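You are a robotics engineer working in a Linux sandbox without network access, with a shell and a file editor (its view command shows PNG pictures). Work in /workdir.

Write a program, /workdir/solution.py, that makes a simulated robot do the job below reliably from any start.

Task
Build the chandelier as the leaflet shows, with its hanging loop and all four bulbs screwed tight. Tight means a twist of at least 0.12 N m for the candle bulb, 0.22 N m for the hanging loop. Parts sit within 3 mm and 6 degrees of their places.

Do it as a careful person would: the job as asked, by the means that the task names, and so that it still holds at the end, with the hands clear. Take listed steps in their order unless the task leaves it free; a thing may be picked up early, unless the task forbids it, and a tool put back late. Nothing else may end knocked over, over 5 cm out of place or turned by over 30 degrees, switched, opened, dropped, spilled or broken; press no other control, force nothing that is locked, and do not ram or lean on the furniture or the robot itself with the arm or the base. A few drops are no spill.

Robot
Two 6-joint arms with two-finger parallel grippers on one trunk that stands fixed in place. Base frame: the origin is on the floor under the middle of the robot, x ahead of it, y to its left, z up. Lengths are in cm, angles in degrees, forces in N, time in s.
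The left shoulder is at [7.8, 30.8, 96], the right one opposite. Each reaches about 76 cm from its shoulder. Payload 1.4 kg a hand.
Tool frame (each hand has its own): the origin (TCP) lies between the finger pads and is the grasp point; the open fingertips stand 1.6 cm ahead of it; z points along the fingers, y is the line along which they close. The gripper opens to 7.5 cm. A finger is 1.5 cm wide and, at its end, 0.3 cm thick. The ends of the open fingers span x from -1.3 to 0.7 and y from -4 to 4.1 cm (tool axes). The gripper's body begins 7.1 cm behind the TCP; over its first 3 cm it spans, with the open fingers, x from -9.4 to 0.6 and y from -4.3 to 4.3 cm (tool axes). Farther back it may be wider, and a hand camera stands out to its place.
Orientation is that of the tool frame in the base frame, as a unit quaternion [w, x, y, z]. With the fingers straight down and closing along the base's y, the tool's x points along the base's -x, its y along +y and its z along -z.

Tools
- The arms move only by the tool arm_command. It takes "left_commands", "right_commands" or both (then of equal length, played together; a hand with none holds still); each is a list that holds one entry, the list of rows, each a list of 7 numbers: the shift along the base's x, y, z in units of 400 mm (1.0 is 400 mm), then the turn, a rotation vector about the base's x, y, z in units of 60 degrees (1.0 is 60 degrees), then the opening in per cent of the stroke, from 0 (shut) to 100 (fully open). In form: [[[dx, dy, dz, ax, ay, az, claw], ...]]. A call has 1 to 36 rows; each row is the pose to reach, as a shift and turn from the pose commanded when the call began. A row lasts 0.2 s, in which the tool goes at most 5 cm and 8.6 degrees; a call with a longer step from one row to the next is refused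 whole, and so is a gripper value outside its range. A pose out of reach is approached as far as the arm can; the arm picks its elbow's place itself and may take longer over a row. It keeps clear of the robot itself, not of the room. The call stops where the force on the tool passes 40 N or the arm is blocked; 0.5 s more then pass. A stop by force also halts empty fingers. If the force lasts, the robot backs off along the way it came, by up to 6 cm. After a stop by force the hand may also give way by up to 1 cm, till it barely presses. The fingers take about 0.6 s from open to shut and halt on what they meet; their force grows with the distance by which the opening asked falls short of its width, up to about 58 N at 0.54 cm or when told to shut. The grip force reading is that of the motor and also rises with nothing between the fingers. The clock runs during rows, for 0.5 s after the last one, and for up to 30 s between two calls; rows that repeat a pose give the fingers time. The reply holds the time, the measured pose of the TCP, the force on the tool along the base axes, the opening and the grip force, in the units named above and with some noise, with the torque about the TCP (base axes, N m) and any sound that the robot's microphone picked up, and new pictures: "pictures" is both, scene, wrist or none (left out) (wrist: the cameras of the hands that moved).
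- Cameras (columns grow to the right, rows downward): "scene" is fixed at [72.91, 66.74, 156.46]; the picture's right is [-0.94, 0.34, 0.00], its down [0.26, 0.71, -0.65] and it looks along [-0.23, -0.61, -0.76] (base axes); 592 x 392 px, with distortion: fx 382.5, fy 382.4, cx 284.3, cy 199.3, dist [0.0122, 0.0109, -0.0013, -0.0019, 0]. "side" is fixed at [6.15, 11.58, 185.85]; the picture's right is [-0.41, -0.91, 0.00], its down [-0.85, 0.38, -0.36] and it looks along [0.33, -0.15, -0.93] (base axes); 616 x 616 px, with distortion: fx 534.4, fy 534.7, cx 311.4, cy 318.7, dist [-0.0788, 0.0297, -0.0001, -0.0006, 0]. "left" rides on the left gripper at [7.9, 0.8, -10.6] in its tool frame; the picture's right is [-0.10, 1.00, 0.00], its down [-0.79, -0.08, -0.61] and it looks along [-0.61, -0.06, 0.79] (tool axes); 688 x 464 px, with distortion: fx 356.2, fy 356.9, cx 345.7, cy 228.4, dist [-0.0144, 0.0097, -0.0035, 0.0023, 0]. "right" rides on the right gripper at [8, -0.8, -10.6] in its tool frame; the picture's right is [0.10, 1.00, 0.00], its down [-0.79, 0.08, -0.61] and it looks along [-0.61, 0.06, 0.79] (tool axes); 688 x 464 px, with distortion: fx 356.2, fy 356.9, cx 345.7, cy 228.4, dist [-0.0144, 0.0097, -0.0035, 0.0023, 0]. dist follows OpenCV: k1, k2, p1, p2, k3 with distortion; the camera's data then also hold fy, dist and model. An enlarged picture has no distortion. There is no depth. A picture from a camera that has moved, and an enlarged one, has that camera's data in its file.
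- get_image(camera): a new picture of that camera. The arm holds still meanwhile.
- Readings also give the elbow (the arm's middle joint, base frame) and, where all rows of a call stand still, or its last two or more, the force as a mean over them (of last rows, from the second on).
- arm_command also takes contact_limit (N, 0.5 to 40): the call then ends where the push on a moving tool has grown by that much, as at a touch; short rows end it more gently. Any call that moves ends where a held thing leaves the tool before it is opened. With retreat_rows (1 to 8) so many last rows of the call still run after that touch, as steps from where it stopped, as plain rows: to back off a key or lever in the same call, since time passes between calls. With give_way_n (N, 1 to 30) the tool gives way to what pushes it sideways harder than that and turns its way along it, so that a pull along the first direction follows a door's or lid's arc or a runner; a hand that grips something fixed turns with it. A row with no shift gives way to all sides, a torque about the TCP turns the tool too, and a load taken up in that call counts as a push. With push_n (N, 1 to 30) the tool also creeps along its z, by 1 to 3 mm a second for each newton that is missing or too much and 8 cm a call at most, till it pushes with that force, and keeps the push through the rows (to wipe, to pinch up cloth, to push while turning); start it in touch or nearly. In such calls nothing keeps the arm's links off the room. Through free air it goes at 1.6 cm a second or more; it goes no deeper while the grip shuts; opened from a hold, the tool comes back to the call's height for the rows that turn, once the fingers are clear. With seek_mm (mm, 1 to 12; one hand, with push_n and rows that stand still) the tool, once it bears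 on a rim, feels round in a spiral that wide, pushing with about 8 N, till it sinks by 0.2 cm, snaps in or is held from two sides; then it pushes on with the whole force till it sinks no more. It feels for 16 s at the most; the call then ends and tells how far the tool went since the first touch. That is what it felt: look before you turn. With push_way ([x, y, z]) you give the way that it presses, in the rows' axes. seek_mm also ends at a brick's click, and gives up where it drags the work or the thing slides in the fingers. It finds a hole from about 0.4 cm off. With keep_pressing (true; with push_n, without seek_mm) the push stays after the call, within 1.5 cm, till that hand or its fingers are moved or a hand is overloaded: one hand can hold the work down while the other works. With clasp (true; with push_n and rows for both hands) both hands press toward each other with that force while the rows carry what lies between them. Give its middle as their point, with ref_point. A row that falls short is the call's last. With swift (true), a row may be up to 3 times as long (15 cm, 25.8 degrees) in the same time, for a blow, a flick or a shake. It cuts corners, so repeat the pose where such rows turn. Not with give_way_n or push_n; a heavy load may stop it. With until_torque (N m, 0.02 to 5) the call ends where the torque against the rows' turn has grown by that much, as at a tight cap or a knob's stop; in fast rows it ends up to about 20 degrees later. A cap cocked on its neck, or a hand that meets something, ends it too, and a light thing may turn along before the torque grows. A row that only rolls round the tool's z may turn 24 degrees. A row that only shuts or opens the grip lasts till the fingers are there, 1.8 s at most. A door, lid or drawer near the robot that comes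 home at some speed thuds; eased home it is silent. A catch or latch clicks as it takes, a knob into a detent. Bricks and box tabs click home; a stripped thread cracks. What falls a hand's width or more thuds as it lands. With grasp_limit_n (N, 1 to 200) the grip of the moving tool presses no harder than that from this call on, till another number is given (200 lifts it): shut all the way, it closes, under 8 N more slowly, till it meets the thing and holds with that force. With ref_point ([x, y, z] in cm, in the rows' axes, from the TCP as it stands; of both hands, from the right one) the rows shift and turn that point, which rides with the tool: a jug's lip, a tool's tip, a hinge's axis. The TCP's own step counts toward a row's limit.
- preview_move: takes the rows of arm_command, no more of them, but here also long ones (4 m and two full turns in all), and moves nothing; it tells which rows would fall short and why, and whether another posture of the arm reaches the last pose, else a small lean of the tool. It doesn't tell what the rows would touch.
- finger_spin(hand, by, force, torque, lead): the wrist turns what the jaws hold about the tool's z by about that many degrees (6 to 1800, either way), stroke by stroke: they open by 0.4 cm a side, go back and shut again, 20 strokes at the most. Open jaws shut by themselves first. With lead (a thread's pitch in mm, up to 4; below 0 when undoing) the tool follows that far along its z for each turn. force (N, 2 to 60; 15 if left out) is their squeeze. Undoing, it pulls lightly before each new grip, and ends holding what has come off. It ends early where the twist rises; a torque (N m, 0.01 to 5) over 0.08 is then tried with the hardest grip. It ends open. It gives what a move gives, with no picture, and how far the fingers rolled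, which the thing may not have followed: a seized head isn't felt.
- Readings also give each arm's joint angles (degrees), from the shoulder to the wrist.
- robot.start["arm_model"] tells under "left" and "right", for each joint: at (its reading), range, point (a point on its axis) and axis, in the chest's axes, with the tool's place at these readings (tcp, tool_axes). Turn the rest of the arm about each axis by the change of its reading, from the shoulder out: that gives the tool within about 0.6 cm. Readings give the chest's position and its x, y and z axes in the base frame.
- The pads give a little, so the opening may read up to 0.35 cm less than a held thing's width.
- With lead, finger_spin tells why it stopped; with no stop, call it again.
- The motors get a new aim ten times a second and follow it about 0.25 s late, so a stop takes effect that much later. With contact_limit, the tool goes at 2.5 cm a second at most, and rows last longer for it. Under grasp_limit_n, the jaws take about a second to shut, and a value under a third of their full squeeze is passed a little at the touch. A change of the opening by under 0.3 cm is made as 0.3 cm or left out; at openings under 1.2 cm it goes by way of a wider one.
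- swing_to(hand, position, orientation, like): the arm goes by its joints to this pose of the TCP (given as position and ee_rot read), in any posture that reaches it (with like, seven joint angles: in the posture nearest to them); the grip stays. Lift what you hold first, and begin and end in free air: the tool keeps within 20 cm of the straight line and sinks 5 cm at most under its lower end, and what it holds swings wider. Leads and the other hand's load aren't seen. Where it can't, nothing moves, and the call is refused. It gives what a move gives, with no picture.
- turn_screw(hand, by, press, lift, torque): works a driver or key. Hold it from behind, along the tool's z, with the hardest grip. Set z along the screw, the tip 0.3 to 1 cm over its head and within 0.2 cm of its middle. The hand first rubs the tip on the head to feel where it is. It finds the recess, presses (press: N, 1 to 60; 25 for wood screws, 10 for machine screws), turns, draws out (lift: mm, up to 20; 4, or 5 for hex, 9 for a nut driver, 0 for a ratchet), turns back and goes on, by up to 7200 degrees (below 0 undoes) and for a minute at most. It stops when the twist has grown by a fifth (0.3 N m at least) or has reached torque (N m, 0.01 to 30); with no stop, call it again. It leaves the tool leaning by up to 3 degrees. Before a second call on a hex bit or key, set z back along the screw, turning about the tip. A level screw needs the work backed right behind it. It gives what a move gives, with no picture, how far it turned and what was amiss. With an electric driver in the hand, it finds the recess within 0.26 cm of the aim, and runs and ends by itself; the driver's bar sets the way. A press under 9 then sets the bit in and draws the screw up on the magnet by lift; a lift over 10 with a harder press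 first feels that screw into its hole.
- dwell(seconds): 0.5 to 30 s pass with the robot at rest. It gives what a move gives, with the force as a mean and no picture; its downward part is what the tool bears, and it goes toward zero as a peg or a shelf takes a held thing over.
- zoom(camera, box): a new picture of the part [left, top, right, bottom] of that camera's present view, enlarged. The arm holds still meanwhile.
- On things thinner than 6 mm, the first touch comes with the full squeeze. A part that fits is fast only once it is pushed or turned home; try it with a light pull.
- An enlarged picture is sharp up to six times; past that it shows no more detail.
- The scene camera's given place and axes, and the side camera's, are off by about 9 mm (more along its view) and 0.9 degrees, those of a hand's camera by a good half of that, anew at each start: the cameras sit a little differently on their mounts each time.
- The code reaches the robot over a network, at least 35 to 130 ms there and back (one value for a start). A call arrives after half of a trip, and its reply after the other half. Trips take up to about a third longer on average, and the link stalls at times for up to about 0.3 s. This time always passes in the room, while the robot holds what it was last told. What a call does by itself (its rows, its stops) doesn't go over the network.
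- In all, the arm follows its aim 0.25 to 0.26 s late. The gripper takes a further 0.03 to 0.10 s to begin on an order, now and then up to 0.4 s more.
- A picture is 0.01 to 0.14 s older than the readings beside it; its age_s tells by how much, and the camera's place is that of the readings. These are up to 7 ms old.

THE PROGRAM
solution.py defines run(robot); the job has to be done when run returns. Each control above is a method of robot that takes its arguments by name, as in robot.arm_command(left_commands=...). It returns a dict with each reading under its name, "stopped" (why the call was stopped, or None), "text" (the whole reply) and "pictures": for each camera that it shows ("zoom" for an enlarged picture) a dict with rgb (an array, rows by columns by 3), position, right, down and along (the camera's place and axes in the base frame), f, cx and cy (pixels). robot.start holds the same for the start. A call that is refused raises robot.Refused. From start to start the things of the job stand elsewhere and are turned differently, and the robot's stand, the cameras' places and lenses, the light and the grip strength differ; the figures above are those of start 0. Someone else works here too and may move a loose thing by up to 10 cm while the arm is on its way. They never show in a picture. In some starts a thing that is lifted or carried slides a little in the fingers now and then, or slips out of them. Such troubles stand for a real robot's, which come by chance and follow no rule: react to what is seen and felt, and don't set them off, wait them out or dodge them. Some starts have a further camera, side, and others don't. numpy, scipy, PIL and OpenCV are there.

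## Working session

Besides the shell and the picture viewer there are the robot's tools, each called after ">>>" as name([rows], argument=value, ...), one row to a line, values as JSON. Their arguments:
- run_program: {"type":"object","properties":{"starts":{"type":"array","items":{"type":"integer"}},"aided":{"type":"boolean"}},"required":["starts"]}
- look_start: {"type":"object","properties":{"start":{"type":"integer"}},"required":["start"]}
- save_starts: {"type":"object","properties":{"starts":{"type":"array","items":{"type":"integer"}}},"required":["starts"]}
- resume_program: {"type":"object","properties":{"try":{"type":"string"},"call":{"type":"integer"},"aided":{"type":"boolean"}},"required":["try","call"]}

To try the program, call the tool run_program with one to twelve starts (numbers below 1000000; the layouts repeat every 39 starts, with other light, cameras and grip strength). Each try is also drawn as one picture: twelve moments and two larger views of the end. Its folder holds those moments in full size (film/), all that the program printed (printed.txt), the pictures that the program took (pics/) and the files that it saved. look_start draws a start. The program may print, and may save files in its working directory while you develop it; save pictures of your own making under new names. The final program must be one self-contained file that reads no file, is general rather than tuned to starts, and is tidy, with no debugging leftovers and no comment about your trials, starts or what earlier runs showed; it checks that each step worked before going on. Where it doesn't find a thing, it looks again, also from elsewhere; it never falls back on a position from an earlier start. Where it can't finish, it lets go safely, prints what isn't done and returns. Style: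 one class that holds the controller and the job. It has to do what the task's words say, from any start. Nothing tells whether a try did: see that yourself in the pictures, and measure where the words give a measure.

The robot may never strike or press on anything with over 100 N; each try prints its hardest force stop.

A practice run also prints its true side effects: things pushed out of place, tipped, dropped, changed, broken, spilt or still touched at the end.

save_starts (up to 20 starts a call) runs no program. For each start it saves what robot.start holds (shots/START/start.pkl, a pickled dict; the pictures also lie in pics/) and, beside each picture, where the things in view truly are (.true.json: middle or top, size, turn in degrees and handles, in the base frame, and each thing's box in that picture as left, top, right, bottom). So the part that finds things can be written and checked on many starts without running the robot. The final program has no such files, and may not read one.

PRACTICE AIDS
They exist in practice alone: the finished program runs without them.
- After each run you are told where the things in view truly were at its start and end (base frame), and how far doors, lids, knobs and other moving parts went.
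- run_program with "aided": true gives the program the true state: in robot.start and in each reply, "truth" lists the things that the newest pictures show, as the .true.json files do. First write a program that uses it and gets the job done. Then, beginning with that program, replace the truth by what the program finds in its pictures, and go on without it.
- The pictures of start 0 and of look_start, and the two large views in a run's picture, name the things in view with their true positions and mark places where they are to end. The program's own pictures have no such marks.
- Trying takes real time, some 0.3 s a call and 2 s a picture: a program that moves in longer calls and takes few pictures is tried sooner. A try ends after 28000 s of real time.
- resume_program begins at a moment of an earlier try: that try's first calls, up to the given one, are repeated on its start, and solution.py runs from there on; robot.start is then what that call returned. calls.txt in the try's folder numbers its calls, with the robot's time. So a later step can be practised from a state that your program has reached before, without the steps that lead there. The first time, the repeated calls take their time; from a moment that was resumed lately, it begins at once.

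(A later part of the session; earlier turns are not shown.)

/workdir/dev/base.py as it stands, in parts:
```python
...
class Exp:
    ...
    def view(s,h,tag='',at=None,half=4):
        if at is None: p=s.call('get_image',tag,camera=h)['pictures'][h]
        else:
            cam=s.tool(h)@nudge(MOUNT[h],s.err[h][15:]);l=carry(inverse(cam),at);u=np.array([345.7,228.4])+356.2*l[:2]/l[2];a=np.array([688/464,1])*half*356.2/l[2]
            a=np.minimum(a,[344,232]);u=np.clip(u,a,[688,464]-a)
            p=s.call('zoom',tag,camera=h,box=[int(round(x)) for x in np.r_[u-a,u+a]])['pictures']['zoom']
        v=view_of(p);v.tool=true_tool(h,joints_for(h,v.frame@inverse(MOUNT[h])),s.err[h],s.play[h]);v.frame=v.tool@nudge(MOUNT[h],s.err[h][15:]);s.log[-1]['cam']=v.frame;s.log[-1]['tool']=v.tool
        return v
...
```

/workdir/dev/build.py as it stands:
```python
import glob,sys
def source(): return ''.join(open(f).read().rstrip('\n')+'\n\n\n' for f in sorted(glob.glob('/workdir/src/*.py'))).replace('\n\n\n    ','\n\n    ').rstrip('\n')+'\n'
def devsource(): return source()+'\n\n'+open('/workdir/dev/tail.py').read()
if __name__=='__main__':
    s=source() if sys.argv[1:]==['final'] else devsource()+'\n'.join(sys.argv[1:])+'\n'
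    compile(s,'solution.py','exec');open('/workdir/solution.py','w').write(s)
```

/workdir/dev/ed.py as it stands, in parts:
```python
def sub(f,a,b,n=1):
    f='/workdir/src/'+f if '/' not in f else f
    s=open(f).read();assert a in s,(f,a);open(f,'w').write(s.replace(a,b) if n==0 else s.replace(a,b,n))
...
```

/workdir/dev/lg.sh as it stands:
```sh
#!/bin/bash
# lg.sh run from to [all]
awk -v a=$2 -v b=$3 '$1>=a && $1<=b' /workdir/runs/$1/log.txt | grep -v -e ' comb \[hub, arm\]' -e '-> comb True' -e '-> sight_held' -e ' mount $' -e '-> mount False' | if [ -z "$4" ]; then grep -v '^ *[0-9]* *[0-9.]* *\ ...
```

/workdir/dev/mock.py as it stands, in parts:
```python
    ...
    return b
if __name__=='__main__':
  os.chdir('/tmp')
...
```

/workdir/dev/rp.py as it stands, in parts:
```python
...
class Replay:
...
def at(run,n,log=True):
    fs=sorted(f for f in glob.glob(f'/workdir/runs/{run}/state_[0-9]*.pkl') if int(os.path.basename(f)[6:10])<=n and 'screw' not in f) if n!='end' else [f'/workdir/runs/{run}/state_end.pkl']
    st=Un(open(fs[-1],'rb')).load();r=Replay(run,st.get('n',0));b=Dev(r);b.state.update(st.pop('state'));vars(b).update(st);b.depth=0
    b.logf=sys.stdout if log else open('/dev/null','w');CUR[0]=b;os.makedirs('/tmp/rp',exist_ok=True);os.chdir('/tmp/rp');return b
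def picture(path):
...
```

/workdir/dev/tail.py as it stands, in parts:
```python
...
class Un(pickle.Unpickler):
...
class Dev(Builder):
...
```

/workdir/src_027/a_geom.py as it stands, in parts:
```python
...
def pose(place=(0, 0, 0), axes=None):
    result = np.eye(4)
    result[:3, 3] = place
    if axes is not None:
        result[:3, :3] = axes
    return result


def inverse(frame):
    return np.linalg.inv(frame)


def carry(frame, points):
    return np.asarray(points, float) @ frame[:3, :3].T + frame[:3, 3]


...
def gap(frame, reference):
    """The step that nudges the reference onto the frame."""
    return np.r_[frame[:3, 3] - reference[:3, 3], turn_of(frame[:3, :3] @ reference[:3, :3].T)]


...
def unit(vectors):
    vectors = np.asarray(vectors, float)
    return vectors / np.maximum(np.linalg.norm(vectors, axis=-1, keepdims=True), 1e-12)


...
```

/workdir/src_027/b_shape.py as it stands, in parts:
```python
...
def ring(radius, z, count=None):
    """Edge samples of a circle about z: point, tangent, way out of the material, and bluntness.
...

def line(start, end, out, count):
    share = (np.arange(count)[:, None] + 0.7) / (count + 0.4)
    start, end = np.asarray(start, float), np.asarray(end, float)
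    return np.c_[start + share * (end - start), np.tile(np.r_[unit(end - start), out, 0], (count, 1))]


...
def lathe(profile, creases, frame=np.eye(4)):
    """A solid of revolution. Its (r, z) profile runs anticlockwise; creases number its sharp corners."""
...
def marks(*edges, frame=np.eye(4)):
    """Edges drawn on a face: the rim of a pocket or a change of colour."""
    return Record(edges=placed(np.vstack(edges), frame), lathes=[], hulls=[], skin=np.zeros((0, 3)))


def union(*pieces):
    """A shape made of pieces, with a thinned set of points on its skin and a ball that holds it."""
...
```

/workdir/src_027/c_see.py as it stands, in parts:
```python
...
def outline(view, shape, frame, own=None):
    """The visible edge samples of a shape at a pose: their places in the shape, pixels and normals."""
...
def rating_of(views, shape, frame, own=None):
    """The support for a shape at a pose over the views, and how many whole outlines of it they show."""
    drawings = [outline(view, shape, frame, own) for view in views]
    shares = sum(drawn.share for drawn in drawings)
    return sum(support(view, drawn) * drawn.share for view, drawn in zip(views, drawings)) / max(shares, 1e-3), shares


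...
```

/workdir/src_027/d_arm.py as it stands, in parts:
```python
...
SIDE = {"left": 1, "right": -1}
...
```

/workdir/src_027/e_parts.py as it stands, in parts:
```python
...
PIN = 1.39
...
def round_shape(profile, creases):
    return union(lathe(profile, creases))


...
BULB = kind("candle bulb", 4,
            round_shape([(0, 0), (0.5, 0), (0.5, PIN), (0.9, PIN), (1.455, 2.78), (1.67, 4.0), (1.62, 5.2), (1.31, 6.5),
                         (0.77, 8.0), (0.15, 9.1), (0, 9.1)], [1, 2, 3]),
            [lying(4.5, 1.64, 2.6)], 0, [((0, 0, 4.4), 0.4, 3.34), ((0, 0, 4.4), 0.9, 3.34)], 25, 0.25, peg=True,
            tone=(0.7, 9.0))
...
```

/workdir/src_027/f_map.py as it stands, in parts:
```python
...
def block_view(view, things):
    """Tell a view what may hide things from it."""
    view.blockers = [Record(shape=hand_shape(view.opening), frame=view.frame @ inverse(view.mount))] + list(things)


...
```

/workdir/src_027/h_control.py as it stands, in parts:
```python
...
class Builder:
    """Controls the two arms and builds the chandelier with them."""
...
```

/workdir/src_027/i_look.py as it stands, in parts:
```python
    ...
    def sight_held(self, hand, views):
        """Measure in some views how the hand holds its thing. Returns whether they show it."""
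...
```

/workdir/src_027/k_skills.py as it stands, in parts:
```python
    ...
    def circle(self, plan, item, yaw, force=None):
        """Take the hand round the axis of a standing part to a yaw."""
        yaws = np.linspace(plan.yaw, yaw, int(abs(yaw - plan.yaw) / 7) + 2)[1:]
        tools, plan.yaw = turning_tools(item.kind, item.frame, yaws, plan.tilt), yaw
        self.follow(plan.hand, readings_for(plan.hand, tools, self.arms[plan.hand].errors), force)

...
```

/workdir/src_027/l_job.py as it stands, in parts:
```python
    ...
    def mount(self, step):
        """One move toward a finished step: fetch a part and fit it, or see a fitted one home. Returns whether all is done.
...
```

```bash
cd /workdir/dev; cat > /tmp/ed1.py <<'EOF'
from ed import *
sub('e_parts.py','''            round_shape([(0, 0), (0.5, 0), (0.5, PIN), (0.9, PIN), (1.455, 2.78), (1.67, 4.0), (1.62, 5.2), (1.31, 6.5),
                         (0.77, 8.0), (0.15, 9.1), (0, 9.1)], [1, 2, 3]),
''','''            union(lathe([(0, 0), (0.5, 0), (0.5, PIN), (0.9, PIN), (1.455, 2.78), (1.67, 4.0), (1.62, 5.2), (1.31, 6.5),
                         (0.77, 8.0), (0.15, 9.1), (0, 9.1)], [1, 2, 3]), marks(blunt_ring(0.15, 9.1, 36))),
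''')
sub('b_shape.py','''def line(start''','''def blunt_ring(radius, z, count):
    edges = ring(radius, z, count)
    edges[:, 6:9] = unit(edges[:, 6:9] + Z)
    return edges


def line(start''')
EOF
PYTHONPATH=/workdir/dev python /tmp/ed1.py
cat > hb.py <<'EOF'
from rp import *
def load(f):
    d=Un(open(f,'rb')).load();r=Replay('none',0);b=Dev(r);b.logf=open('/dev/null','w');lens={h:a.lens for h,a in b.arms.items()}
    b.state.update(d['state']);b.arms,b.things,b.hub,b.steps=d['arms'],d['things'],d['hub'],d['steps']
    for h in SIDE: b.arms[h].lens=lens[h]
    for v in d['views']: v.rgb=cv2.imdecode(v.rgb,1);block_view(v,b.things)
    return b,d['hand'],d['views'],d['place'],d['first']
def tile(view,shape,frame,label,size=230,half=2.6):
    v=Record(**{**vars(view),'frame':view.mount});block_view(v,[])
    d=outline(v,shape,frame);c=d.pixels.mean(0);k=size/(2*half*d.scale)
    M=np.array([[k,0,size/2-k*c[0]],[0,k,size/2-k*c[1]]]);im=cv2.warpAffine(view.rgb[:,:,::-1].copy(),M,(size,size),flags=cv2.INTER_AREA)
    for p in d.pixels@M[:,:2].T+M[:,2]: cv2.circle(im,tuple(np.round(p*16).astype(int)),9,(0,0,255),-1,cv2.LINE_AA,4)
    cv2.putText(im,label,(2,12),0,0.4,(0,255,255));return im
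def sheet(ims,f,cols=6):
    ims=ims+[ims[0]*0]*(-len(ims)%cols);cv2.imwrite(f,np.vstack([np.hstack(ims[i:i+cols]) for i in range(0,len(ims),cols)]))
if __name__=='__main__':
    ims=[]
    for f in sorted(glob.glob('/tmp/col/*.pkl')):
        b,hand,views,place,first=load(f);arm=b.arms[hand]
        eye=carry(inverse(arm.held),views[0].mount[:3,3])-4.4*Z;ang=np.degrees(np.arccos(unit(eye)[2]))
        if not first or ang>35: continue
        h0=arm.held;Builder.sight_held(b,hand,views)
        g=gap(arm.held@pose(4.4*Z),h0@pose(4.4*Z))
        v=Record(**{**vars(views[1]),'frame':views[1].mount});block_view(v,[])
        r=rating_of([v],BULB.shape,arm.held)[0]
        print(f[9:-4],round(ang),g,round(r,2))
        ims.append(tile(views[1],BULB.shape,arm.held,f'{f[9:-4]} {r:.2f}'))
    sheet(ims,'/tmp/a.png')
EOF
python hb.py
```

```text
12_0606 11 [ 0.08 -0.03  0.02  0.21 -1.13  0.38] 0.56
12_0672 10 [ 0.11 -0.03  0.09  0.05 -0.83  0.08] 0.53
12_0750 10 [-0.05  0.01  0.02  0.02 -0.91  0.03] 0.55
12_0826 8 [-0.02  0.01  0.09 -0.   -0.81 -0.  ] 0.55
12_0915 17 [-0.05  0.01  0.02 -0.05 -0.51 -0.13] 0.54
12_0975 17 [-0.07  0.    0.14 -0.04 -0.5  -0.1 ] 0.58
12_1035 16 [-0.05 -0.    0.15  0.02 -0.6   0.04] 0.58
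12_1122 26 [ 0.09 -0.04 -0.15 -0.27 -1.68 -0.88] 0.61
15_0552 9 [-0.05  0.04  0.03 -0.01 -1.26 -0.02] 0.54
15_0628 7 [-0.08  0.04  0.03  0.09 -0.79  0.16] 0.39
15_0696 32 [-0.11  0.04 -0.09 -0.06 -1.08 -0.27] 0.72
17_0573 10 [ 0.01  0.1   0.04 -0.3  -1.22 -0.55] 0.49
17_0649 26 [ 0.01  0.09  0.03  0.06 -0.65  0.18] 0.64
18_0580 18 [-0.29  0.05  0.1   0.01 -2.23  0.03] 0.42
18_0660 11 [-0.02  0.04  0.04  0.13 -1.16  0.23] 0.54
18_0881 18 [-0.02 -0.06 -0.05  0.07 -0.77  0.17] 0.58
39_0580 11 [ 0.15  0.04 -0.01  0.35 -0.76  0.65] 0.58
39_0646 13 [-0.1  -0.07 -0.1  -0.47 -1.16 -0.88] 0.53
39_0712 10 [ 0.11  0.03 -0.02 -0.11 -0.58 -0.2 ] 0.53
39_0802 12 [ 0.16  0.03 -0.01 -0.01 -0.4  -0.01] 0.47
42_0566 10 [-0.17  0.   -0.04 -0.1  -1.07 -0.19] 0.42
42_0779 9 [-0.16  0.01 -0.01 -0.06 -0.81 -0.11] 0.59
42_0844 10 [-0.29 -0.    0.01 -0.3  -1.26 -0.55] 0.46
42_0863 10 [-0.14  0.01 -0.01  0.18 -0.63  0.32] 0.47
42_0923 11 [0.29 0.03 0.21 0.81 0.18 1.46] 0.46
42_0983 10 [-0.26 -0.    0.06 -0.   -0.27 -0.  ] 0.45
44_0562 12 [ 0.   -0.03  0.09  0.03 -0.22  0.05] 0.61
44_0628 11 [-0.15  0.02 -0.04 -0.06 -1.19 -0.1 ] 0.55
44_0688 19 [-0.04  0.02  0.08  0.18 -1.9   0.45] 0.56
44_0907 11 [-0.22  0.02 -0.16  0.16 -1.25  0.3 ] 0.51
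44_0926 11 [-0.    0.02  0.02  0.11 -0.9   0.2 ] 0.52
48_0668 11 [ 0.03 -0.05 -0.21 -0.6  -1.38 -1.12] 0.36
48_0751 11 [ 0.03  0.01  0.1  -0.12 -0.62 -0.21] 0.53
48_0823 12 [ 0.06  0.02  0.1   0.12 -0.26  0.22] 0.54
48_0856 12 [ 0.06  0.01  0.02 -0.04 -0.53 -0.07] 0.58
4_0632 19 [ 0.13  0.04  0.16  0.31 -1.76  0.76] 0.57
4_0834 18 [ 0.34  0.03 -0.31 -0.55 -0.78 -1.29] 0.56
4_0926 10 [-0.26  0.04 -0.02 -0.05 -1.46 -0.1 ] 0.52
4_0988 9 [-0.55  0.03  0.05 -0.16 -1.11 -0.3 ] 0.52
```

View /tmp/a.png

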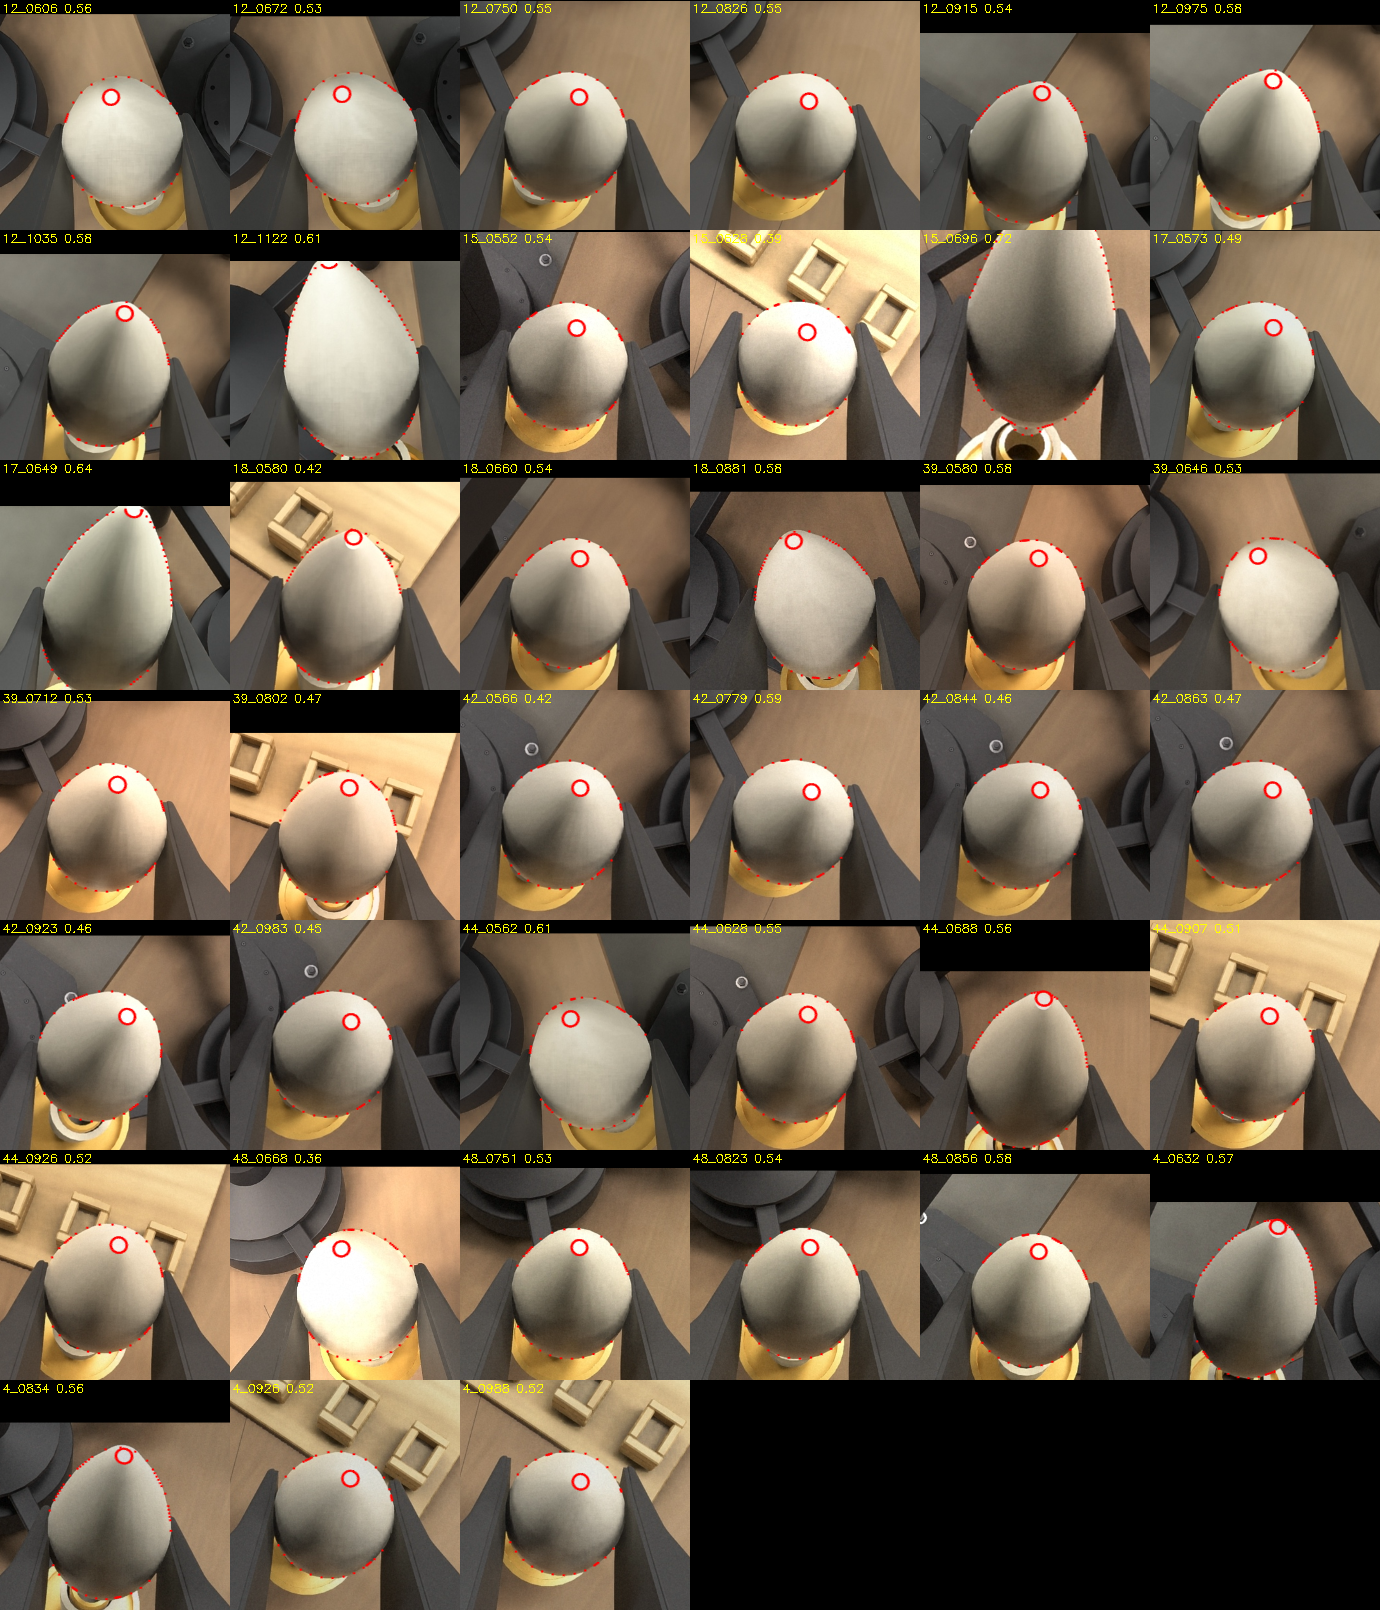

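```bash
cd /workdir/dev; cat > hb2.py <<'EOF'
from hb import *
ims=[];prev=None;line=''
for f in sorted(glob.glob('/tmp/col/*.pkl')):
    if f[9:11] not in sys.argv[1:]: continue
    b,hand,views,place,first=load(f);arm=b.arms[hand]
    if first: h0=prev=arm.held;print(line);line=''
    eye=carry(inverse(h0),views[0].mount[:3,3])-4.4*Z;ang=np.degrees(np.arccos(unit(eye)[2]))
    if ang>35: continue
    old=gap(arm.held@pose(4.4*Z),h0@pose(4.4*Z))[4]
    arm.held=prev;Builder.sight_held(b,hand,views);prev=arm.held
    g=gap(arm.held@pose(4.4*Z),h0@pose(4.4*Z))
    v=Record(**{**vars(views[1]),'frame':views[1].mount});block_view(v,[])
    r=rating_of([v],BULB.shape,arm.held)[0]
    line+=f' {f[9:-4]}:{g[4]:.0f}({old:.0f})r{r*100:.0f}'
    ims.append(tile(views[1],BULB.shape,arm.held,f'{f[9:-4]} {r:.2f}',170))
print(line)
sheet(ims[:72],'/tmp/a.png',9)
EOF
python hb2.py 42 39 48
```

```text
 39_0580:-1(0)r58 39_0583:-1(-1)r53
 39_0646:-1(0)r53 39_0649:-1(-2)r57
 39_0712:-1(0)r53 39_0715:-1(-0)r57
 39_0802:-0(0)r47 39_0805:-0(-1)r46 39_0811:1(-1)r34 39_0814:1(1)r40 39_0820:3(2)r37 39_0823:3(3)r47 39_0829:5(3)r52 39_0832:5(5)r57 39_0840:4(12)r53 39_0843:4(20)r51
 42_0566:-1(0)r42 42_0569:-1(8)r51 42_0575:1(-0)r51 42_0578:1(2)r49 42_0584:3(2)r42 42_0587:3(10)r48 42_0597:-4(14)r58 42_0600:-5(23)r47

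 42_0779:-1(0)r59 42_0782:-1(-0)r49
 42_0844:-1(0)r46
 42_0863:-1(0)r47 42_0866:-1(0)r48 42_0872:2(1)r45 42_0875:2(2)r49 42_0881:10(5)r33 42_0884:10(9)r33 42_0890:9(8)r42 42_0893:9(6)r45 42_0899:9(3)r46 42_0902:9(9)r46
 42_0923:0(0)r46 42_0926:0(1)r51 42_0932:-6(1)r55 42_0935:-6(-5)r57 42_0941:-4(-6)r54 42_0944:-4(-4)r63 42_0950:-12(-4)r55 42_0953:-12(-12)r54 42_0959:-12(-12)r52 42_0962:-11(-11)r55
 42_0983:-0(0)r45 42_0986:-0(1)r50 42_0992:2(1)r46 42_0995:2(7)r52 42_1005:4(3)r48 42_1008:4(9)r49 42_1014:4(13)r48 42_1017:4(11)r50 42_1023:18(12)r29 42_1026:10(12)r31

 48_0668:-1(0)r36 48_0671:-1(-2)r41 48_0677:1(-2)r42 48_0680:1(2)r37 48_0686:0(2)r35 48_0689:0(-0)r38
 48_0751:-1(0)r53 48_0754:-1(-0)r45 48_0760:6(1)r39 48_0763:7(5)r38 48_0769:15(6)r43 48_0772:21(11)r48 48_0778:20(11)r46 48_0781:20(19)r43 48_0791:19(20)r44 48_0794:19(19)r47
 48_0823:-0(0)r54 48_0826:-0(-1)r61 48_0832:-7(-1)r55 48_0835:-7(-5)r64
 48_0856:-1(0)r58
```

View /tmp/a.png

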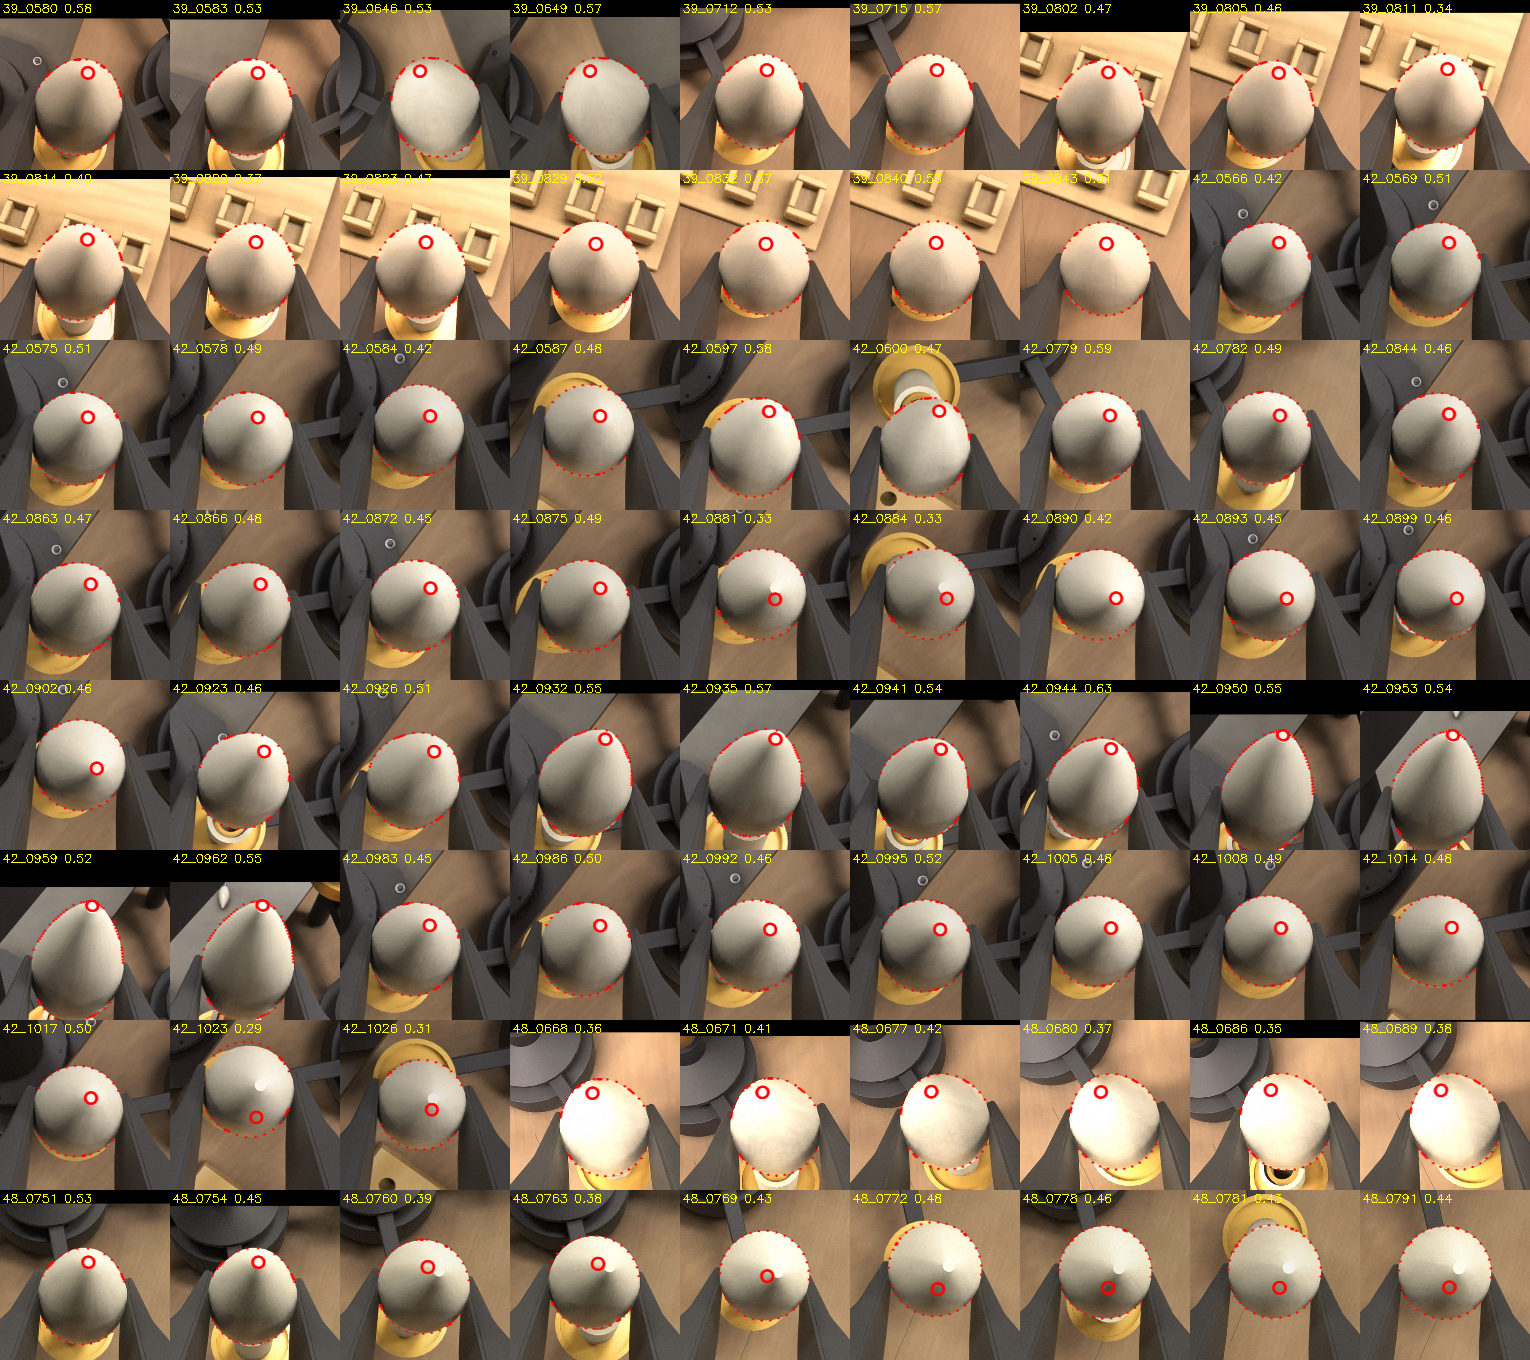

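```bash
cd /workdir/dev; cat > /tmp/t.py <<'EOF'
from rp import *
for d in sorted(glob.glob('/workdir/runs/027_*')):
    st=Un(open(d+'/state_end.pkl','rb')).load()
    print(d[-8:],[(round(p.turned),p.tries) for s in st['steps'] for p in s if p.thread and p.part])
EOF
PYTHONPATH=. python /tmp/t.py; grep -n "left the tool" ../runs/027_*/log.txt | cut -c1-220 | grep -v SETBACK | grep -v PRINT; W=170 ./lg.sh 027_start44 160 185 all
```

```text
../runs/027_start15/log.txt:1516: 819 1577.3    ! stopped in row 6 (left hand): the held thing left the tool; the commanded pose is now the measured one stopped in row 6 (left hand): the held thing left the tool; the com
../runs/027_start15/log.txt:1543: 830 1599.2    ! stopped in row 5 (left hand): the held thing left the tool; the commanded pose is now the measured one stopped in row 5 (left hand): the held thing left the tool; the com
../runs/027_start18/log.txt:1553: 841 1627.4    ! stopped in row 10 (right hand): the held thing left the tool; the commanded pose is now the measured one stopped in row 10 (right hand): the held thing left the tool; the
../runs/027_start18/log.txt:1555: 842 1628.5    ! stopped in row 1 (right hand): the held thing left the tool; the commanded pose is now the measured one stopped in row 1 (right hand): the held thing left the tool; the c
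../runs/027_start18/log.txt:1584: 853 1653.7    ! stopped in row 6 (right hand): the held thing left the tool; the commanded pose is now the measured one stopped in row 6 (right hand): the held thing left the tool; the c
../runs/027_start40/log.txt:183: 127  297.1   ! stopped in row 5 (left hand): the held thing left the tool; the commanded pose is now the measured one stopped in row 5 (left hand): the held thing left the tool; the comma
../runs/027_start44/log.txt:317: 180  404.7   ! stopped in row 5 (right hand): the held thing left the tool; the commanded pose is now the measured one stopped in row 5 (right hand): the held thing left the tool; the com
../runs/027_start44/log.txt:1396: 755 1432.6    ! stopped in row 7 (right hand): the held thing left the tool; the commanded pose is now the measured one stopped in row 7 (right hand): the held thing left the tool; the c
 161 369.7 fit sight_held .64 share 1.66 [-.36 -.22 .45 1.26 -3.89 1.08]
 161 369.7 fit sight_base .70 share .83 [-.08 .06 .12 .15 -.1 .44]
 161 369.7 -> aim_at <[36.29 2.21 74.11] tilt 0 yaw 136> 
 162 372.0 . l 5 [29.38 9.78 87.14] miss [-.02 .01 -.01 .34 -.12 .22] [2. -2. -1.] op 1.74 tip [.17 -.01 .96]
 164 372.0 fit sight_held .66 share 1.67 [.03 -.01 .09 .05 .98 .01]
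 164 372.0 fit sight_base .68 share .81 [-.04 -.08 .17 .03 .02 -.04]
 164 372.0 -> aim_at <[36.22 2.12 74.17] tilt 0 yaw 136> cpu .5
 165 374.1 . l 4 [29.23 9.65 86.85] miss [. .07 .02 .08 .12 .15] [-. 1. 1.] op 1.74 tip [-.14 -.3 .49]
 166 375.9 . l 6 [29.31 9.68 86.03] miss [.08 .1 -.1 .36 -.26 .15] F[-. -. -1.2] [1. 1. .] op 1.74 tip [.15 -.07 -.31]
 166 375.9 tip [.15 -.07 -.31]
 167 379.6 . l 16 [29.34 8.73 86.17] miss [.14 .05 -.34 .16 .04 .01] F[-. . -1.2] [2. -2. -1.] op 1.74 tip [.14 .08 -1.07]
 167 379.6 tip [.14 .08 -1.07]
 167 379.6 -> feel_in <[36.36 2.21 74.17] tilt 0 yaw 136> cpu 1.2
 167 379.6 lower
 167 379.6 tip [. . .99]
 167 379.6 rock
 167 379.6 tip [. . .99]
 168 384.2 . l 20 [29.47 8.89 85.01] miss [-.01 -.04 -.14 .16 .03 -.28] F[-. -. -2.5] [-1. 1. .] op 1.74 tip [.03 .05 -.17]
 168 384.2 tip [.03 .05 -.17]
 168 384.2 tip [.03 .05 -.17]
 168 384.2 -> lower True 
 169 385.4 . l 1 [29.53 8.75 85.07] miss [.06 -.14 .06 -.15 .06 .] F[-. -. -.5] [-3. 2. -1.] op 1.74 tip [.14 -.06 -.1]
 170 386.3 -> grip 2.94 
 171 388.1 . l 6 [29.65 8.67 89.88] miss [.13 -.07 .01 .02 .02 -.21] [-2. 1. -2.] op 2.94
 171 388.1 finish
 171 388.1 inspect
 172 388.1 fit sight_base .64 share .51 [.09 .23 .13 .12 -.12 .2]
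 172 388.1 fit height_of .65 share .93 [.1 -.03 -.02 .12 -.01 .38]
 172 388.1 -> height_of -.02 
 172 388.1 -> inspect -.02 
 172 388.1 -> mount True cpu 2.3
 172 388.1 mount
 172 388.1 -> choose {cost=2.58 item=cover@[35.13 -50.86 75.5] seat=seat:cover0 hand=right grasp=<[-.41 -.11 2.96] tilt 38 yaw -165> opening=5.60 drop=4.40 yaw=-45.00} 
 172 388.1 take
 173 392.6 . l 17 [17.83 42.11 104.53] miss [-.02 .05 .03 -.34 -.26 -.16] [2. -2. -1.] op 2.94
 174 395.8 . r 13 [34.73 -51.07 81.59] miss [.02 -.1 .14 .2 -.15 -.09] [2. -1. .] op 5.56
 175 395.8 -> sight_loose True cover@[35.25 -50.82 75.6] .81 
 176 397.6 . r 5 [34.82 -50.74 78.6] miss [-.02 .19 .05 .32 .16 .19] [-1. -1. 3.] op 5.56
 177 399.3 . r 6 [34.7 -50.78 77.04] miss [-.1 .2 -. .22 .18 -.05] [-1. -. 1.] op 5.56
 178 400.9 -> grip 3.13 
 179 402.7 . r 6 [34.65 -50.91 81.32] miss [-.04 .12 -.17 -.01 .39 .] [. -. -4.] op 3.13 tip [-1.16 -52.9 2.71]
 179 402.7 insert
 180 404.7 ! stopped in row 5 (right hand): the held thing left the tool; the commanded pose is now the measured one stopped in row 5 (right hand): the held thing left th
 180 404.7 . r 22 [38.08 -48.44 83.2] miss [.05 -47.93 -14.27 .58 2.04 -.73] [. -1. -2.] op .0 tip [2.13 -50.55 4.57]
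 180 404.7 -> insert SETBACK the right arm was stopped: stopped in row 5 (right hand): the held thing 
 180 404.7 -> mount SETBACK the right arm was stopped: stopped in row 5 (right hand): the held thing cpu .5
 180 404.7 PRINT Setback: the right arm was stopped: stopped in row 5 (right hand): the held thing left the tool; the commanded pose is now the measured one.
 181 405.5 -> grip .00 
 181 405.5 comb [hub cover] [38.53 -48.32 81.73] True
 182 407.7 . r 8 [33.94 -49.35 91.3] miss [-.09 -.04 . -.18 .21 -.17] [-1. -1. -3.] op .0
 183 407.7 mount
 183 407.7 -> choose {cost=2.65 item=cover@[36.34 -49.75 75.5] seat=seat:cover0 hand=right grasp=<[-.41 .11 2.96] tilt 38 yaw 165> opening=5.60 drop=4.40 yaw=-15.00} 
 183 407.7 take
 184 410.8 . r 11 [35.92 -49.53 81.41] miss [-.01 .11 -.04 . .12 .28] [3. -2. -1.] op 5.56
 185 410.8 -> sight_loose True cover@[36.36 -49.75 75.63] .79 Traceback (most recent call last):
  File "/tmp/t.py", line 1, in <module>
    from rp import *
  File "/workdir/dev/rp.py", line 4, in <module>
    exec(devsource())
    ~~~~^^^^^^^^^^^^^
  File "<string>", line 5, in <module>
ModuleNotFoundError: No module named 'cv2'
```

```bash
cd /workdir/dev; PYTHONPATH=$PYTHONPATH:. python /tmp/t.py; W=150 ./lg.sh 027_start44 700 760 all | grep -v -e fit -e grip | tail -42
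```

```text
_start10 [(1477, 1)]
_start12 [(1521, 1), (1119, 1), (1114, 1), (1094, 1), (1119, 1)]
_start14 [(1481, 1)]
_start15 [(1477, 1), (1102, 1), (1386, 3), (1126, 1), (1092, 1)]
_start17 [(1480, 1), (1119, 1), (1094, 1), (1094, 1), (1124, 1)]
_start18 [(1519, 1), (1098, 1), (1143, 1), (1114, 1), (1352, 3)]
_start39 [(1477, 1), (1094, 1), (1098, 1), (1094, 1)]
7_start4 [(1480, 1), (1126, 1), (1098, 1), (1122, 1), (1102, 1)]
_start40 []
_start42 [(1481, 1), (1147, 1), (1094, 2), (1139, 1)]
_start44 [(1476, 1), (1119, 1), (1114, 1), (1354, 2)]
_start48 [(1486, 1), (1114, 1), (1102, 1)]
 730 1373.1 . r 24 [47.28 -8.8 89.81] miss [-.03 -.1 -.05 .03 .08 -.] [-7. -2. -2.] op 4.91
 732 1377.2 . r 10 [47.26 -8.94 89.7] miss [-.04 -.03 -.11 -.19 .26 .34] F[-. -. -3.] [7. 3. 4.] op 3.21
 732 1377.2 -> twist -.03 
 733 1379.8 . r 10 [47.16 -8.87 89.59] miss [-.08 -.07 -.18 -.1 .33 .16] F[-. -. -3.] [-8. -5. -.] op 3.21
 733 1379.8 -> twist .00 
 734 1381.6 . r 6 [47.25 -8.76 89.55] miss [-.01 -.01 -.19 -.16 .53 .12] F[-. -. -3.] [-4. -3. 2.] op 3.21
 734 1381.6 -> twist -.07 
 735 1382.3 . r 1 [47.27 -8.72 89.59] miss [.03 .02 .04 .03 .11 -.01] F[. . .] [-8. -6. -.] op 3.21
 737 1390.0 . r 24 [47.29 -8.76 89.74] miss [-.02 -.06 -. -.07 .13 .01] [-9. -4. -2.] op 4.91
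 739 1394.4 . r 10 [47.17 -8.94 89.71] miss [-.13 -.03 .01 -.16 .02 .22] F[-. -. -3.] [-3. -3. 1.] op 3.23
 739 1394.4 -> twist -.04 
 740 1397.0 . r 10 [47.2 -8.86 89.67] miss [-.03 -.06 -.02 -.08 .45 .04] F[-. -. -3.] [-1. -2. 3.] op 3.23
 740 1397.0 -> twist -.07 
 741 1398.8 . r 6 [47.24 -8.8 89.63] miss [-.02 -.05 -.06 -.26 .21 .14] F[-. -. -3.] [-6. -6. 2.] op 3.23
 741 1398.8 -> twist -.02 
 742 1399.5 . r 1 [47.27 -8.75 89.67] miss [.03 .05 .05 -.09 .15 .09] F[. . .] [-9. -6. .] op 3.23
 744 1407.2 . r 24 [47.35 -8.72 89.72] miss [.04 -.02 .03 .02 -.17 -.13] [-4. -2. -1.] op 4.94
 746 1411.5 . r 10 [47.2 -8.9 89.69] miss [-.1 .01 .01 -.23 .11 .32] F[-. -. -3.] [6. 1. 3.] op 3.19
 746 1411.5 -> twist .02 
 747 1414.8 . r 10 [47.75 -9.15 89.61] miss [.52 -.34 -.09 -1.5 -1.04 2.06] F[-. -. -3.] [-. -3. 2.] op 3.13
 747 1414.8 -> twist .25 
 748 1416.2 . r 1 [47.79 -9.15 89.64] miss [.61 -.44 -.06 -1.34 -1.34 .76] F[-. -. -6.] [1. -2. 3.] op 3.04
 748 1416.2 -> twist .07 
 749 1417.8 . r 5 [48.23 -9.88 89.67] miss [1.08 -1.32 -.04 -3.12 -2.19 -.61] F[-. -. -3.] [-4. -6. .] op 2.23
 749 1417.8 -> twist .02 
 750 1419.0 . r 1 [48.44 -10.09 89.69] miss [.21 -.21 .03 -.77 -.15 -.15] F[. . .] [-2. -1. .] op 2.12
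 752 1425.6 . r 24 [47.31 -8.77 89.67] miss [-. -.07 -.02 .09 -.07 -.02] [. 1. -1.] op 4.94
 754 1430.5 . r 10 [47.42 -8.42 89.65] miss [.12 .49 -.04 .62 -.55 1.23] F[-. -. -3.] [6. 3. 3.] op 2.96
 754 1430.5 -> twist .05 
 755 1432.6 ! stopped in row 7 (right hand): the held thing left the tool; the commanded pose is now the measured one stopped in row 7 (right hand): t
 755 1432.6 . r 10 [49.11 -8.22 89.9] miss [1.87 .6 .16 .51 -4.6 27.27] F[-. -. -3.] [6. 3. 1.] op .55
 756 1433.4 . r 1 [49.1 -8.11 89.85] miss [-.01 .11 -.05 .13 .03 -.09] F[. . .] [-4. -3. -1.] op .0
 757 1434.5 -> screw SETBACK the right arm was stopped: stopped in row 7 (right hand): the held thing cpu .9
 757 1434.5 -> finish SETBACK the right arm was stopped: stopped in row 7 (right hand): the held thing cpu 1.1
 757 1434.5 -> mount SETBACK the right arm was stopped: stopped in row 7 (right hand): the held thing cpu 2.6
 757 1434.5 PRINT Setback: the right arm was stopped: stopped in row 7 (right hand): the held thing left the tool; the commanded pose is now the measu
 758 1436.3 . r 6 [48.36 -8.4 94.43] miss [-.32 -.31 -.38 -.51 1.19 -.05] [-9. -4. -4.] op 4.94
 758 1436.3 mount
 758 1436.3 finish
 758 1436.3 inspect
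 759 1436.3 -> height_of -.26 
 760 1438.6 . r 7 [43.59 -10.84 99.79] miss [-.42 . -.1 -.21 .66 .07] [4. 3. 2.] op 4.94
```

```bash
cd /workdir/dev; cat > /tmp/t.py <<'EOF'
import glob,json,numpy as np
for n in range(20):
    T={}
    for f in glob.glob(f'/workdir/shots/{n}/**/*.true.json',recursive=True):
        d=json.load(open(f));d=d if isinstance(d,list) else d.get('things',d)
        for t in d:
            p=t.get('middle') or t.get('top') or t.get('position');T[t['name']+str(np.round(p))]=(t['name'],np.array(p))
    r=sorted([(min(np.hypot(p[0]-6,p[1]-s*30) for s in(1,-1)),k,p) for k,p in T.values() if not any(w in k for w in('leaflet','table'))],key=lambda x:-x[0])[:3]
    print(n,*[f'{k} {d:.1f} {p[:2].round()};' for d,k,p in r])
EOF
python /tmp/t.py; W=200 ./lg.sh 027_start40 225 330 all | grep -n -A32 "item=collar" | head -70
```

```text
118: 279 582.2 -> choose {cost=8.08 item=collar@[72.04 -37.79 74.8] seat=seat:collar0 hand=right grasp=<[-.61 .35 1.81] tilt 45 yaw 150> opening=4.70 drop=0.40 yaw=75.00} 
119- 279 582.2 take
120- 280 587.6 . r 22 [71.4 -37.32 79.96] miss [-.02 .13 -.35 .06 -.13 -.05] [-17. 1. 1.] op 4.73
121- 281 587.6 -> sight_loose True collar@[72.8 -37.86 74.79] .66 
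122- 282 589.4 . r 4 [71.63 -37.43 76.13] miss [-.53 .08 -1.22 .14 1.44 .32] [-13. 1. .] op 4.73
123- 283 590.8 . r 4 [72.49 -37.63 76.11] miss [.28 -.12 .34 -.06 -.78 -.17] [-13. 1. 1.] op 4.73
124- 284 592.1 . r 3 [72.1 -37.52 75.82] miss [-.06 .17 .01 .07 .29 .42] [3. -. -2.] op 4.73
125- 285 594.3 -> grip .00 
126- 286 595.6 -> grip 4.71 
127- 286 595.6 -> take SETBACK the fingers have missed the brass collar 
128- 286 595.6 -> mount SETBACK the fingers have missed the brass collar cpu .6
129- 286 595.6 PRINT Setback: the fingers have missed the brass collar.
130- 287 597.0 . r 4 [72.68 -37.58 81.04] miss [.29 .16 1.12 -.12 -1.14 .19] [-6. 1. -.] op 4.71
131- 287 597.0 mount
132: 287 597.0 -> choose {cost=10.03 item=collar@[72.8 -37.86 74.79] seat=seat:collar0 hand=right grasp=<[-.61 .35 1.81] tilt 45 yaw 150> opening=4.70 drop=0.40 yaw=75.00} 
133- 287 597.0 take
134- 288 598.0 . r 1 [72.17 -37.57 80.18] miss [-.02 -.07 -.11 -.06 -.2 -.15] [-13. . 1.] op 4.71
135- 289 598.0 -> sight_loose True collar@[73.52 -38.44 74.77] .67 
136- 289 598.0 -> take SETBACK the right arm cannot reach its aim 
137- 289 598.0 -> mount SETBACK the right arm cannot reach its aim 
138- 289 598.0 PRINT Setback: the right arm cannot reach its aim.
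139- 289 598.0 mount
140: 289 598.0 -> choose {cost=inf item=collar@[73.52 -38.44 74.77] seat=seat:collar0} 
141- 289 598.0 -> choose_spot {cost=inf} 
142- 289 598.0 -> mount SETBACK no hand can move the brass collar 
143- 289 598.0 PRINT Setback: no hand can move the brass collar.
144- 289 598.0 mount
145: 289 598.0 -> choose {cost=inf item=collar@[73.52 -38.44 74.77] seat=seat:collar0} 
146- 289 598.0 -> choose_spot {cost=inf} 
147- 289 598.0 -> mount SETBACK no hand can move the brass collar 
148- 289 598.0 PRINT Setback: no hand can move the brass collar.
149- 289 598.0 Traceback (most recent call last):
150- 289 598.0 PRINT calls 289 cpu 81 MB 364 seated 6AttributeError: 'NoneType' object has no attribute 'rint'

The above exception was the direct cause of the following exception:

Traceback (most recent call last):
  File "/tmp/t.py", line 7, in <module>
    p=t.get('middle') or t.get('top') or t.get('position');T[t['name']+str(np.round(p))]=(t['name'],np.array(p))
                                                                           ~~~~~~~~^^^
TypeError: loop of ufunc does not support argument 0 of type NoneType which has no callable rint method
```

```bash
cd /workdir/dev; cat truth.py | head -20; f=$(ls /workdir/shots/1/pics/*.true.json | head -1); head -c 700 $f; ls /workdir/shots
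```

```text
import json,glob,numpy as np
def truth(n):
    seen={}
    for f in glob.glob(f'/workdir/shots/{n}/pics/*.true.json'):
        j=json.load(open(f))
        for t in (j if isinstance(j,list) else j.get('things',j)):
            c=t.get('centre')
            if c: seen[(t['name'],*c)]=t
    return list(seen.values())
{"time_s": 0.0, "things": [{"name": "chandelier hub", "centre": [54.4, -9.4, 83.2], "size": [10.3, 10.3, 18.4], "yaw": -101.0, "tilt": 0, "foot_top_z": [74.0, 92.4], "box": [254, 241, 290, 307]}, {"name": "chandelier arm", "centre": [28.5, 15.9, 80.7], "size": [11.9, 2.7, 12.2], "yaw": 90.0, "tilt": 0, "foot_top_z": [74.6, 86.8], "box": [389, 49, 572, 119]}, {"name": "candle cup", "centre": [54.7, 31.1, 74.8], "size": [5.4, 5.1, 1.7], "yaw": -171.0, "tilt": 0, "foot_top_z": [74.0, 75.7], "box": [521, 239, 564, 271]}, {"name": "candle sleeve", "centre": [29.8, -55.7, 76.6], "size": [2.6, 2.4, 5.2], "yaw": -170.0, "tilt": 0, "foot_top_z": [74.0, 79.2]}, {"name": "chandelier arm", "centre": [330
1
10
11
12
13
14
15
16
17
18
19
2
3
39
4
40
41
42
43
44
45
46
47
48
49
5
50
51
52
53
54
55
56
57
58
6
7
8
9
```

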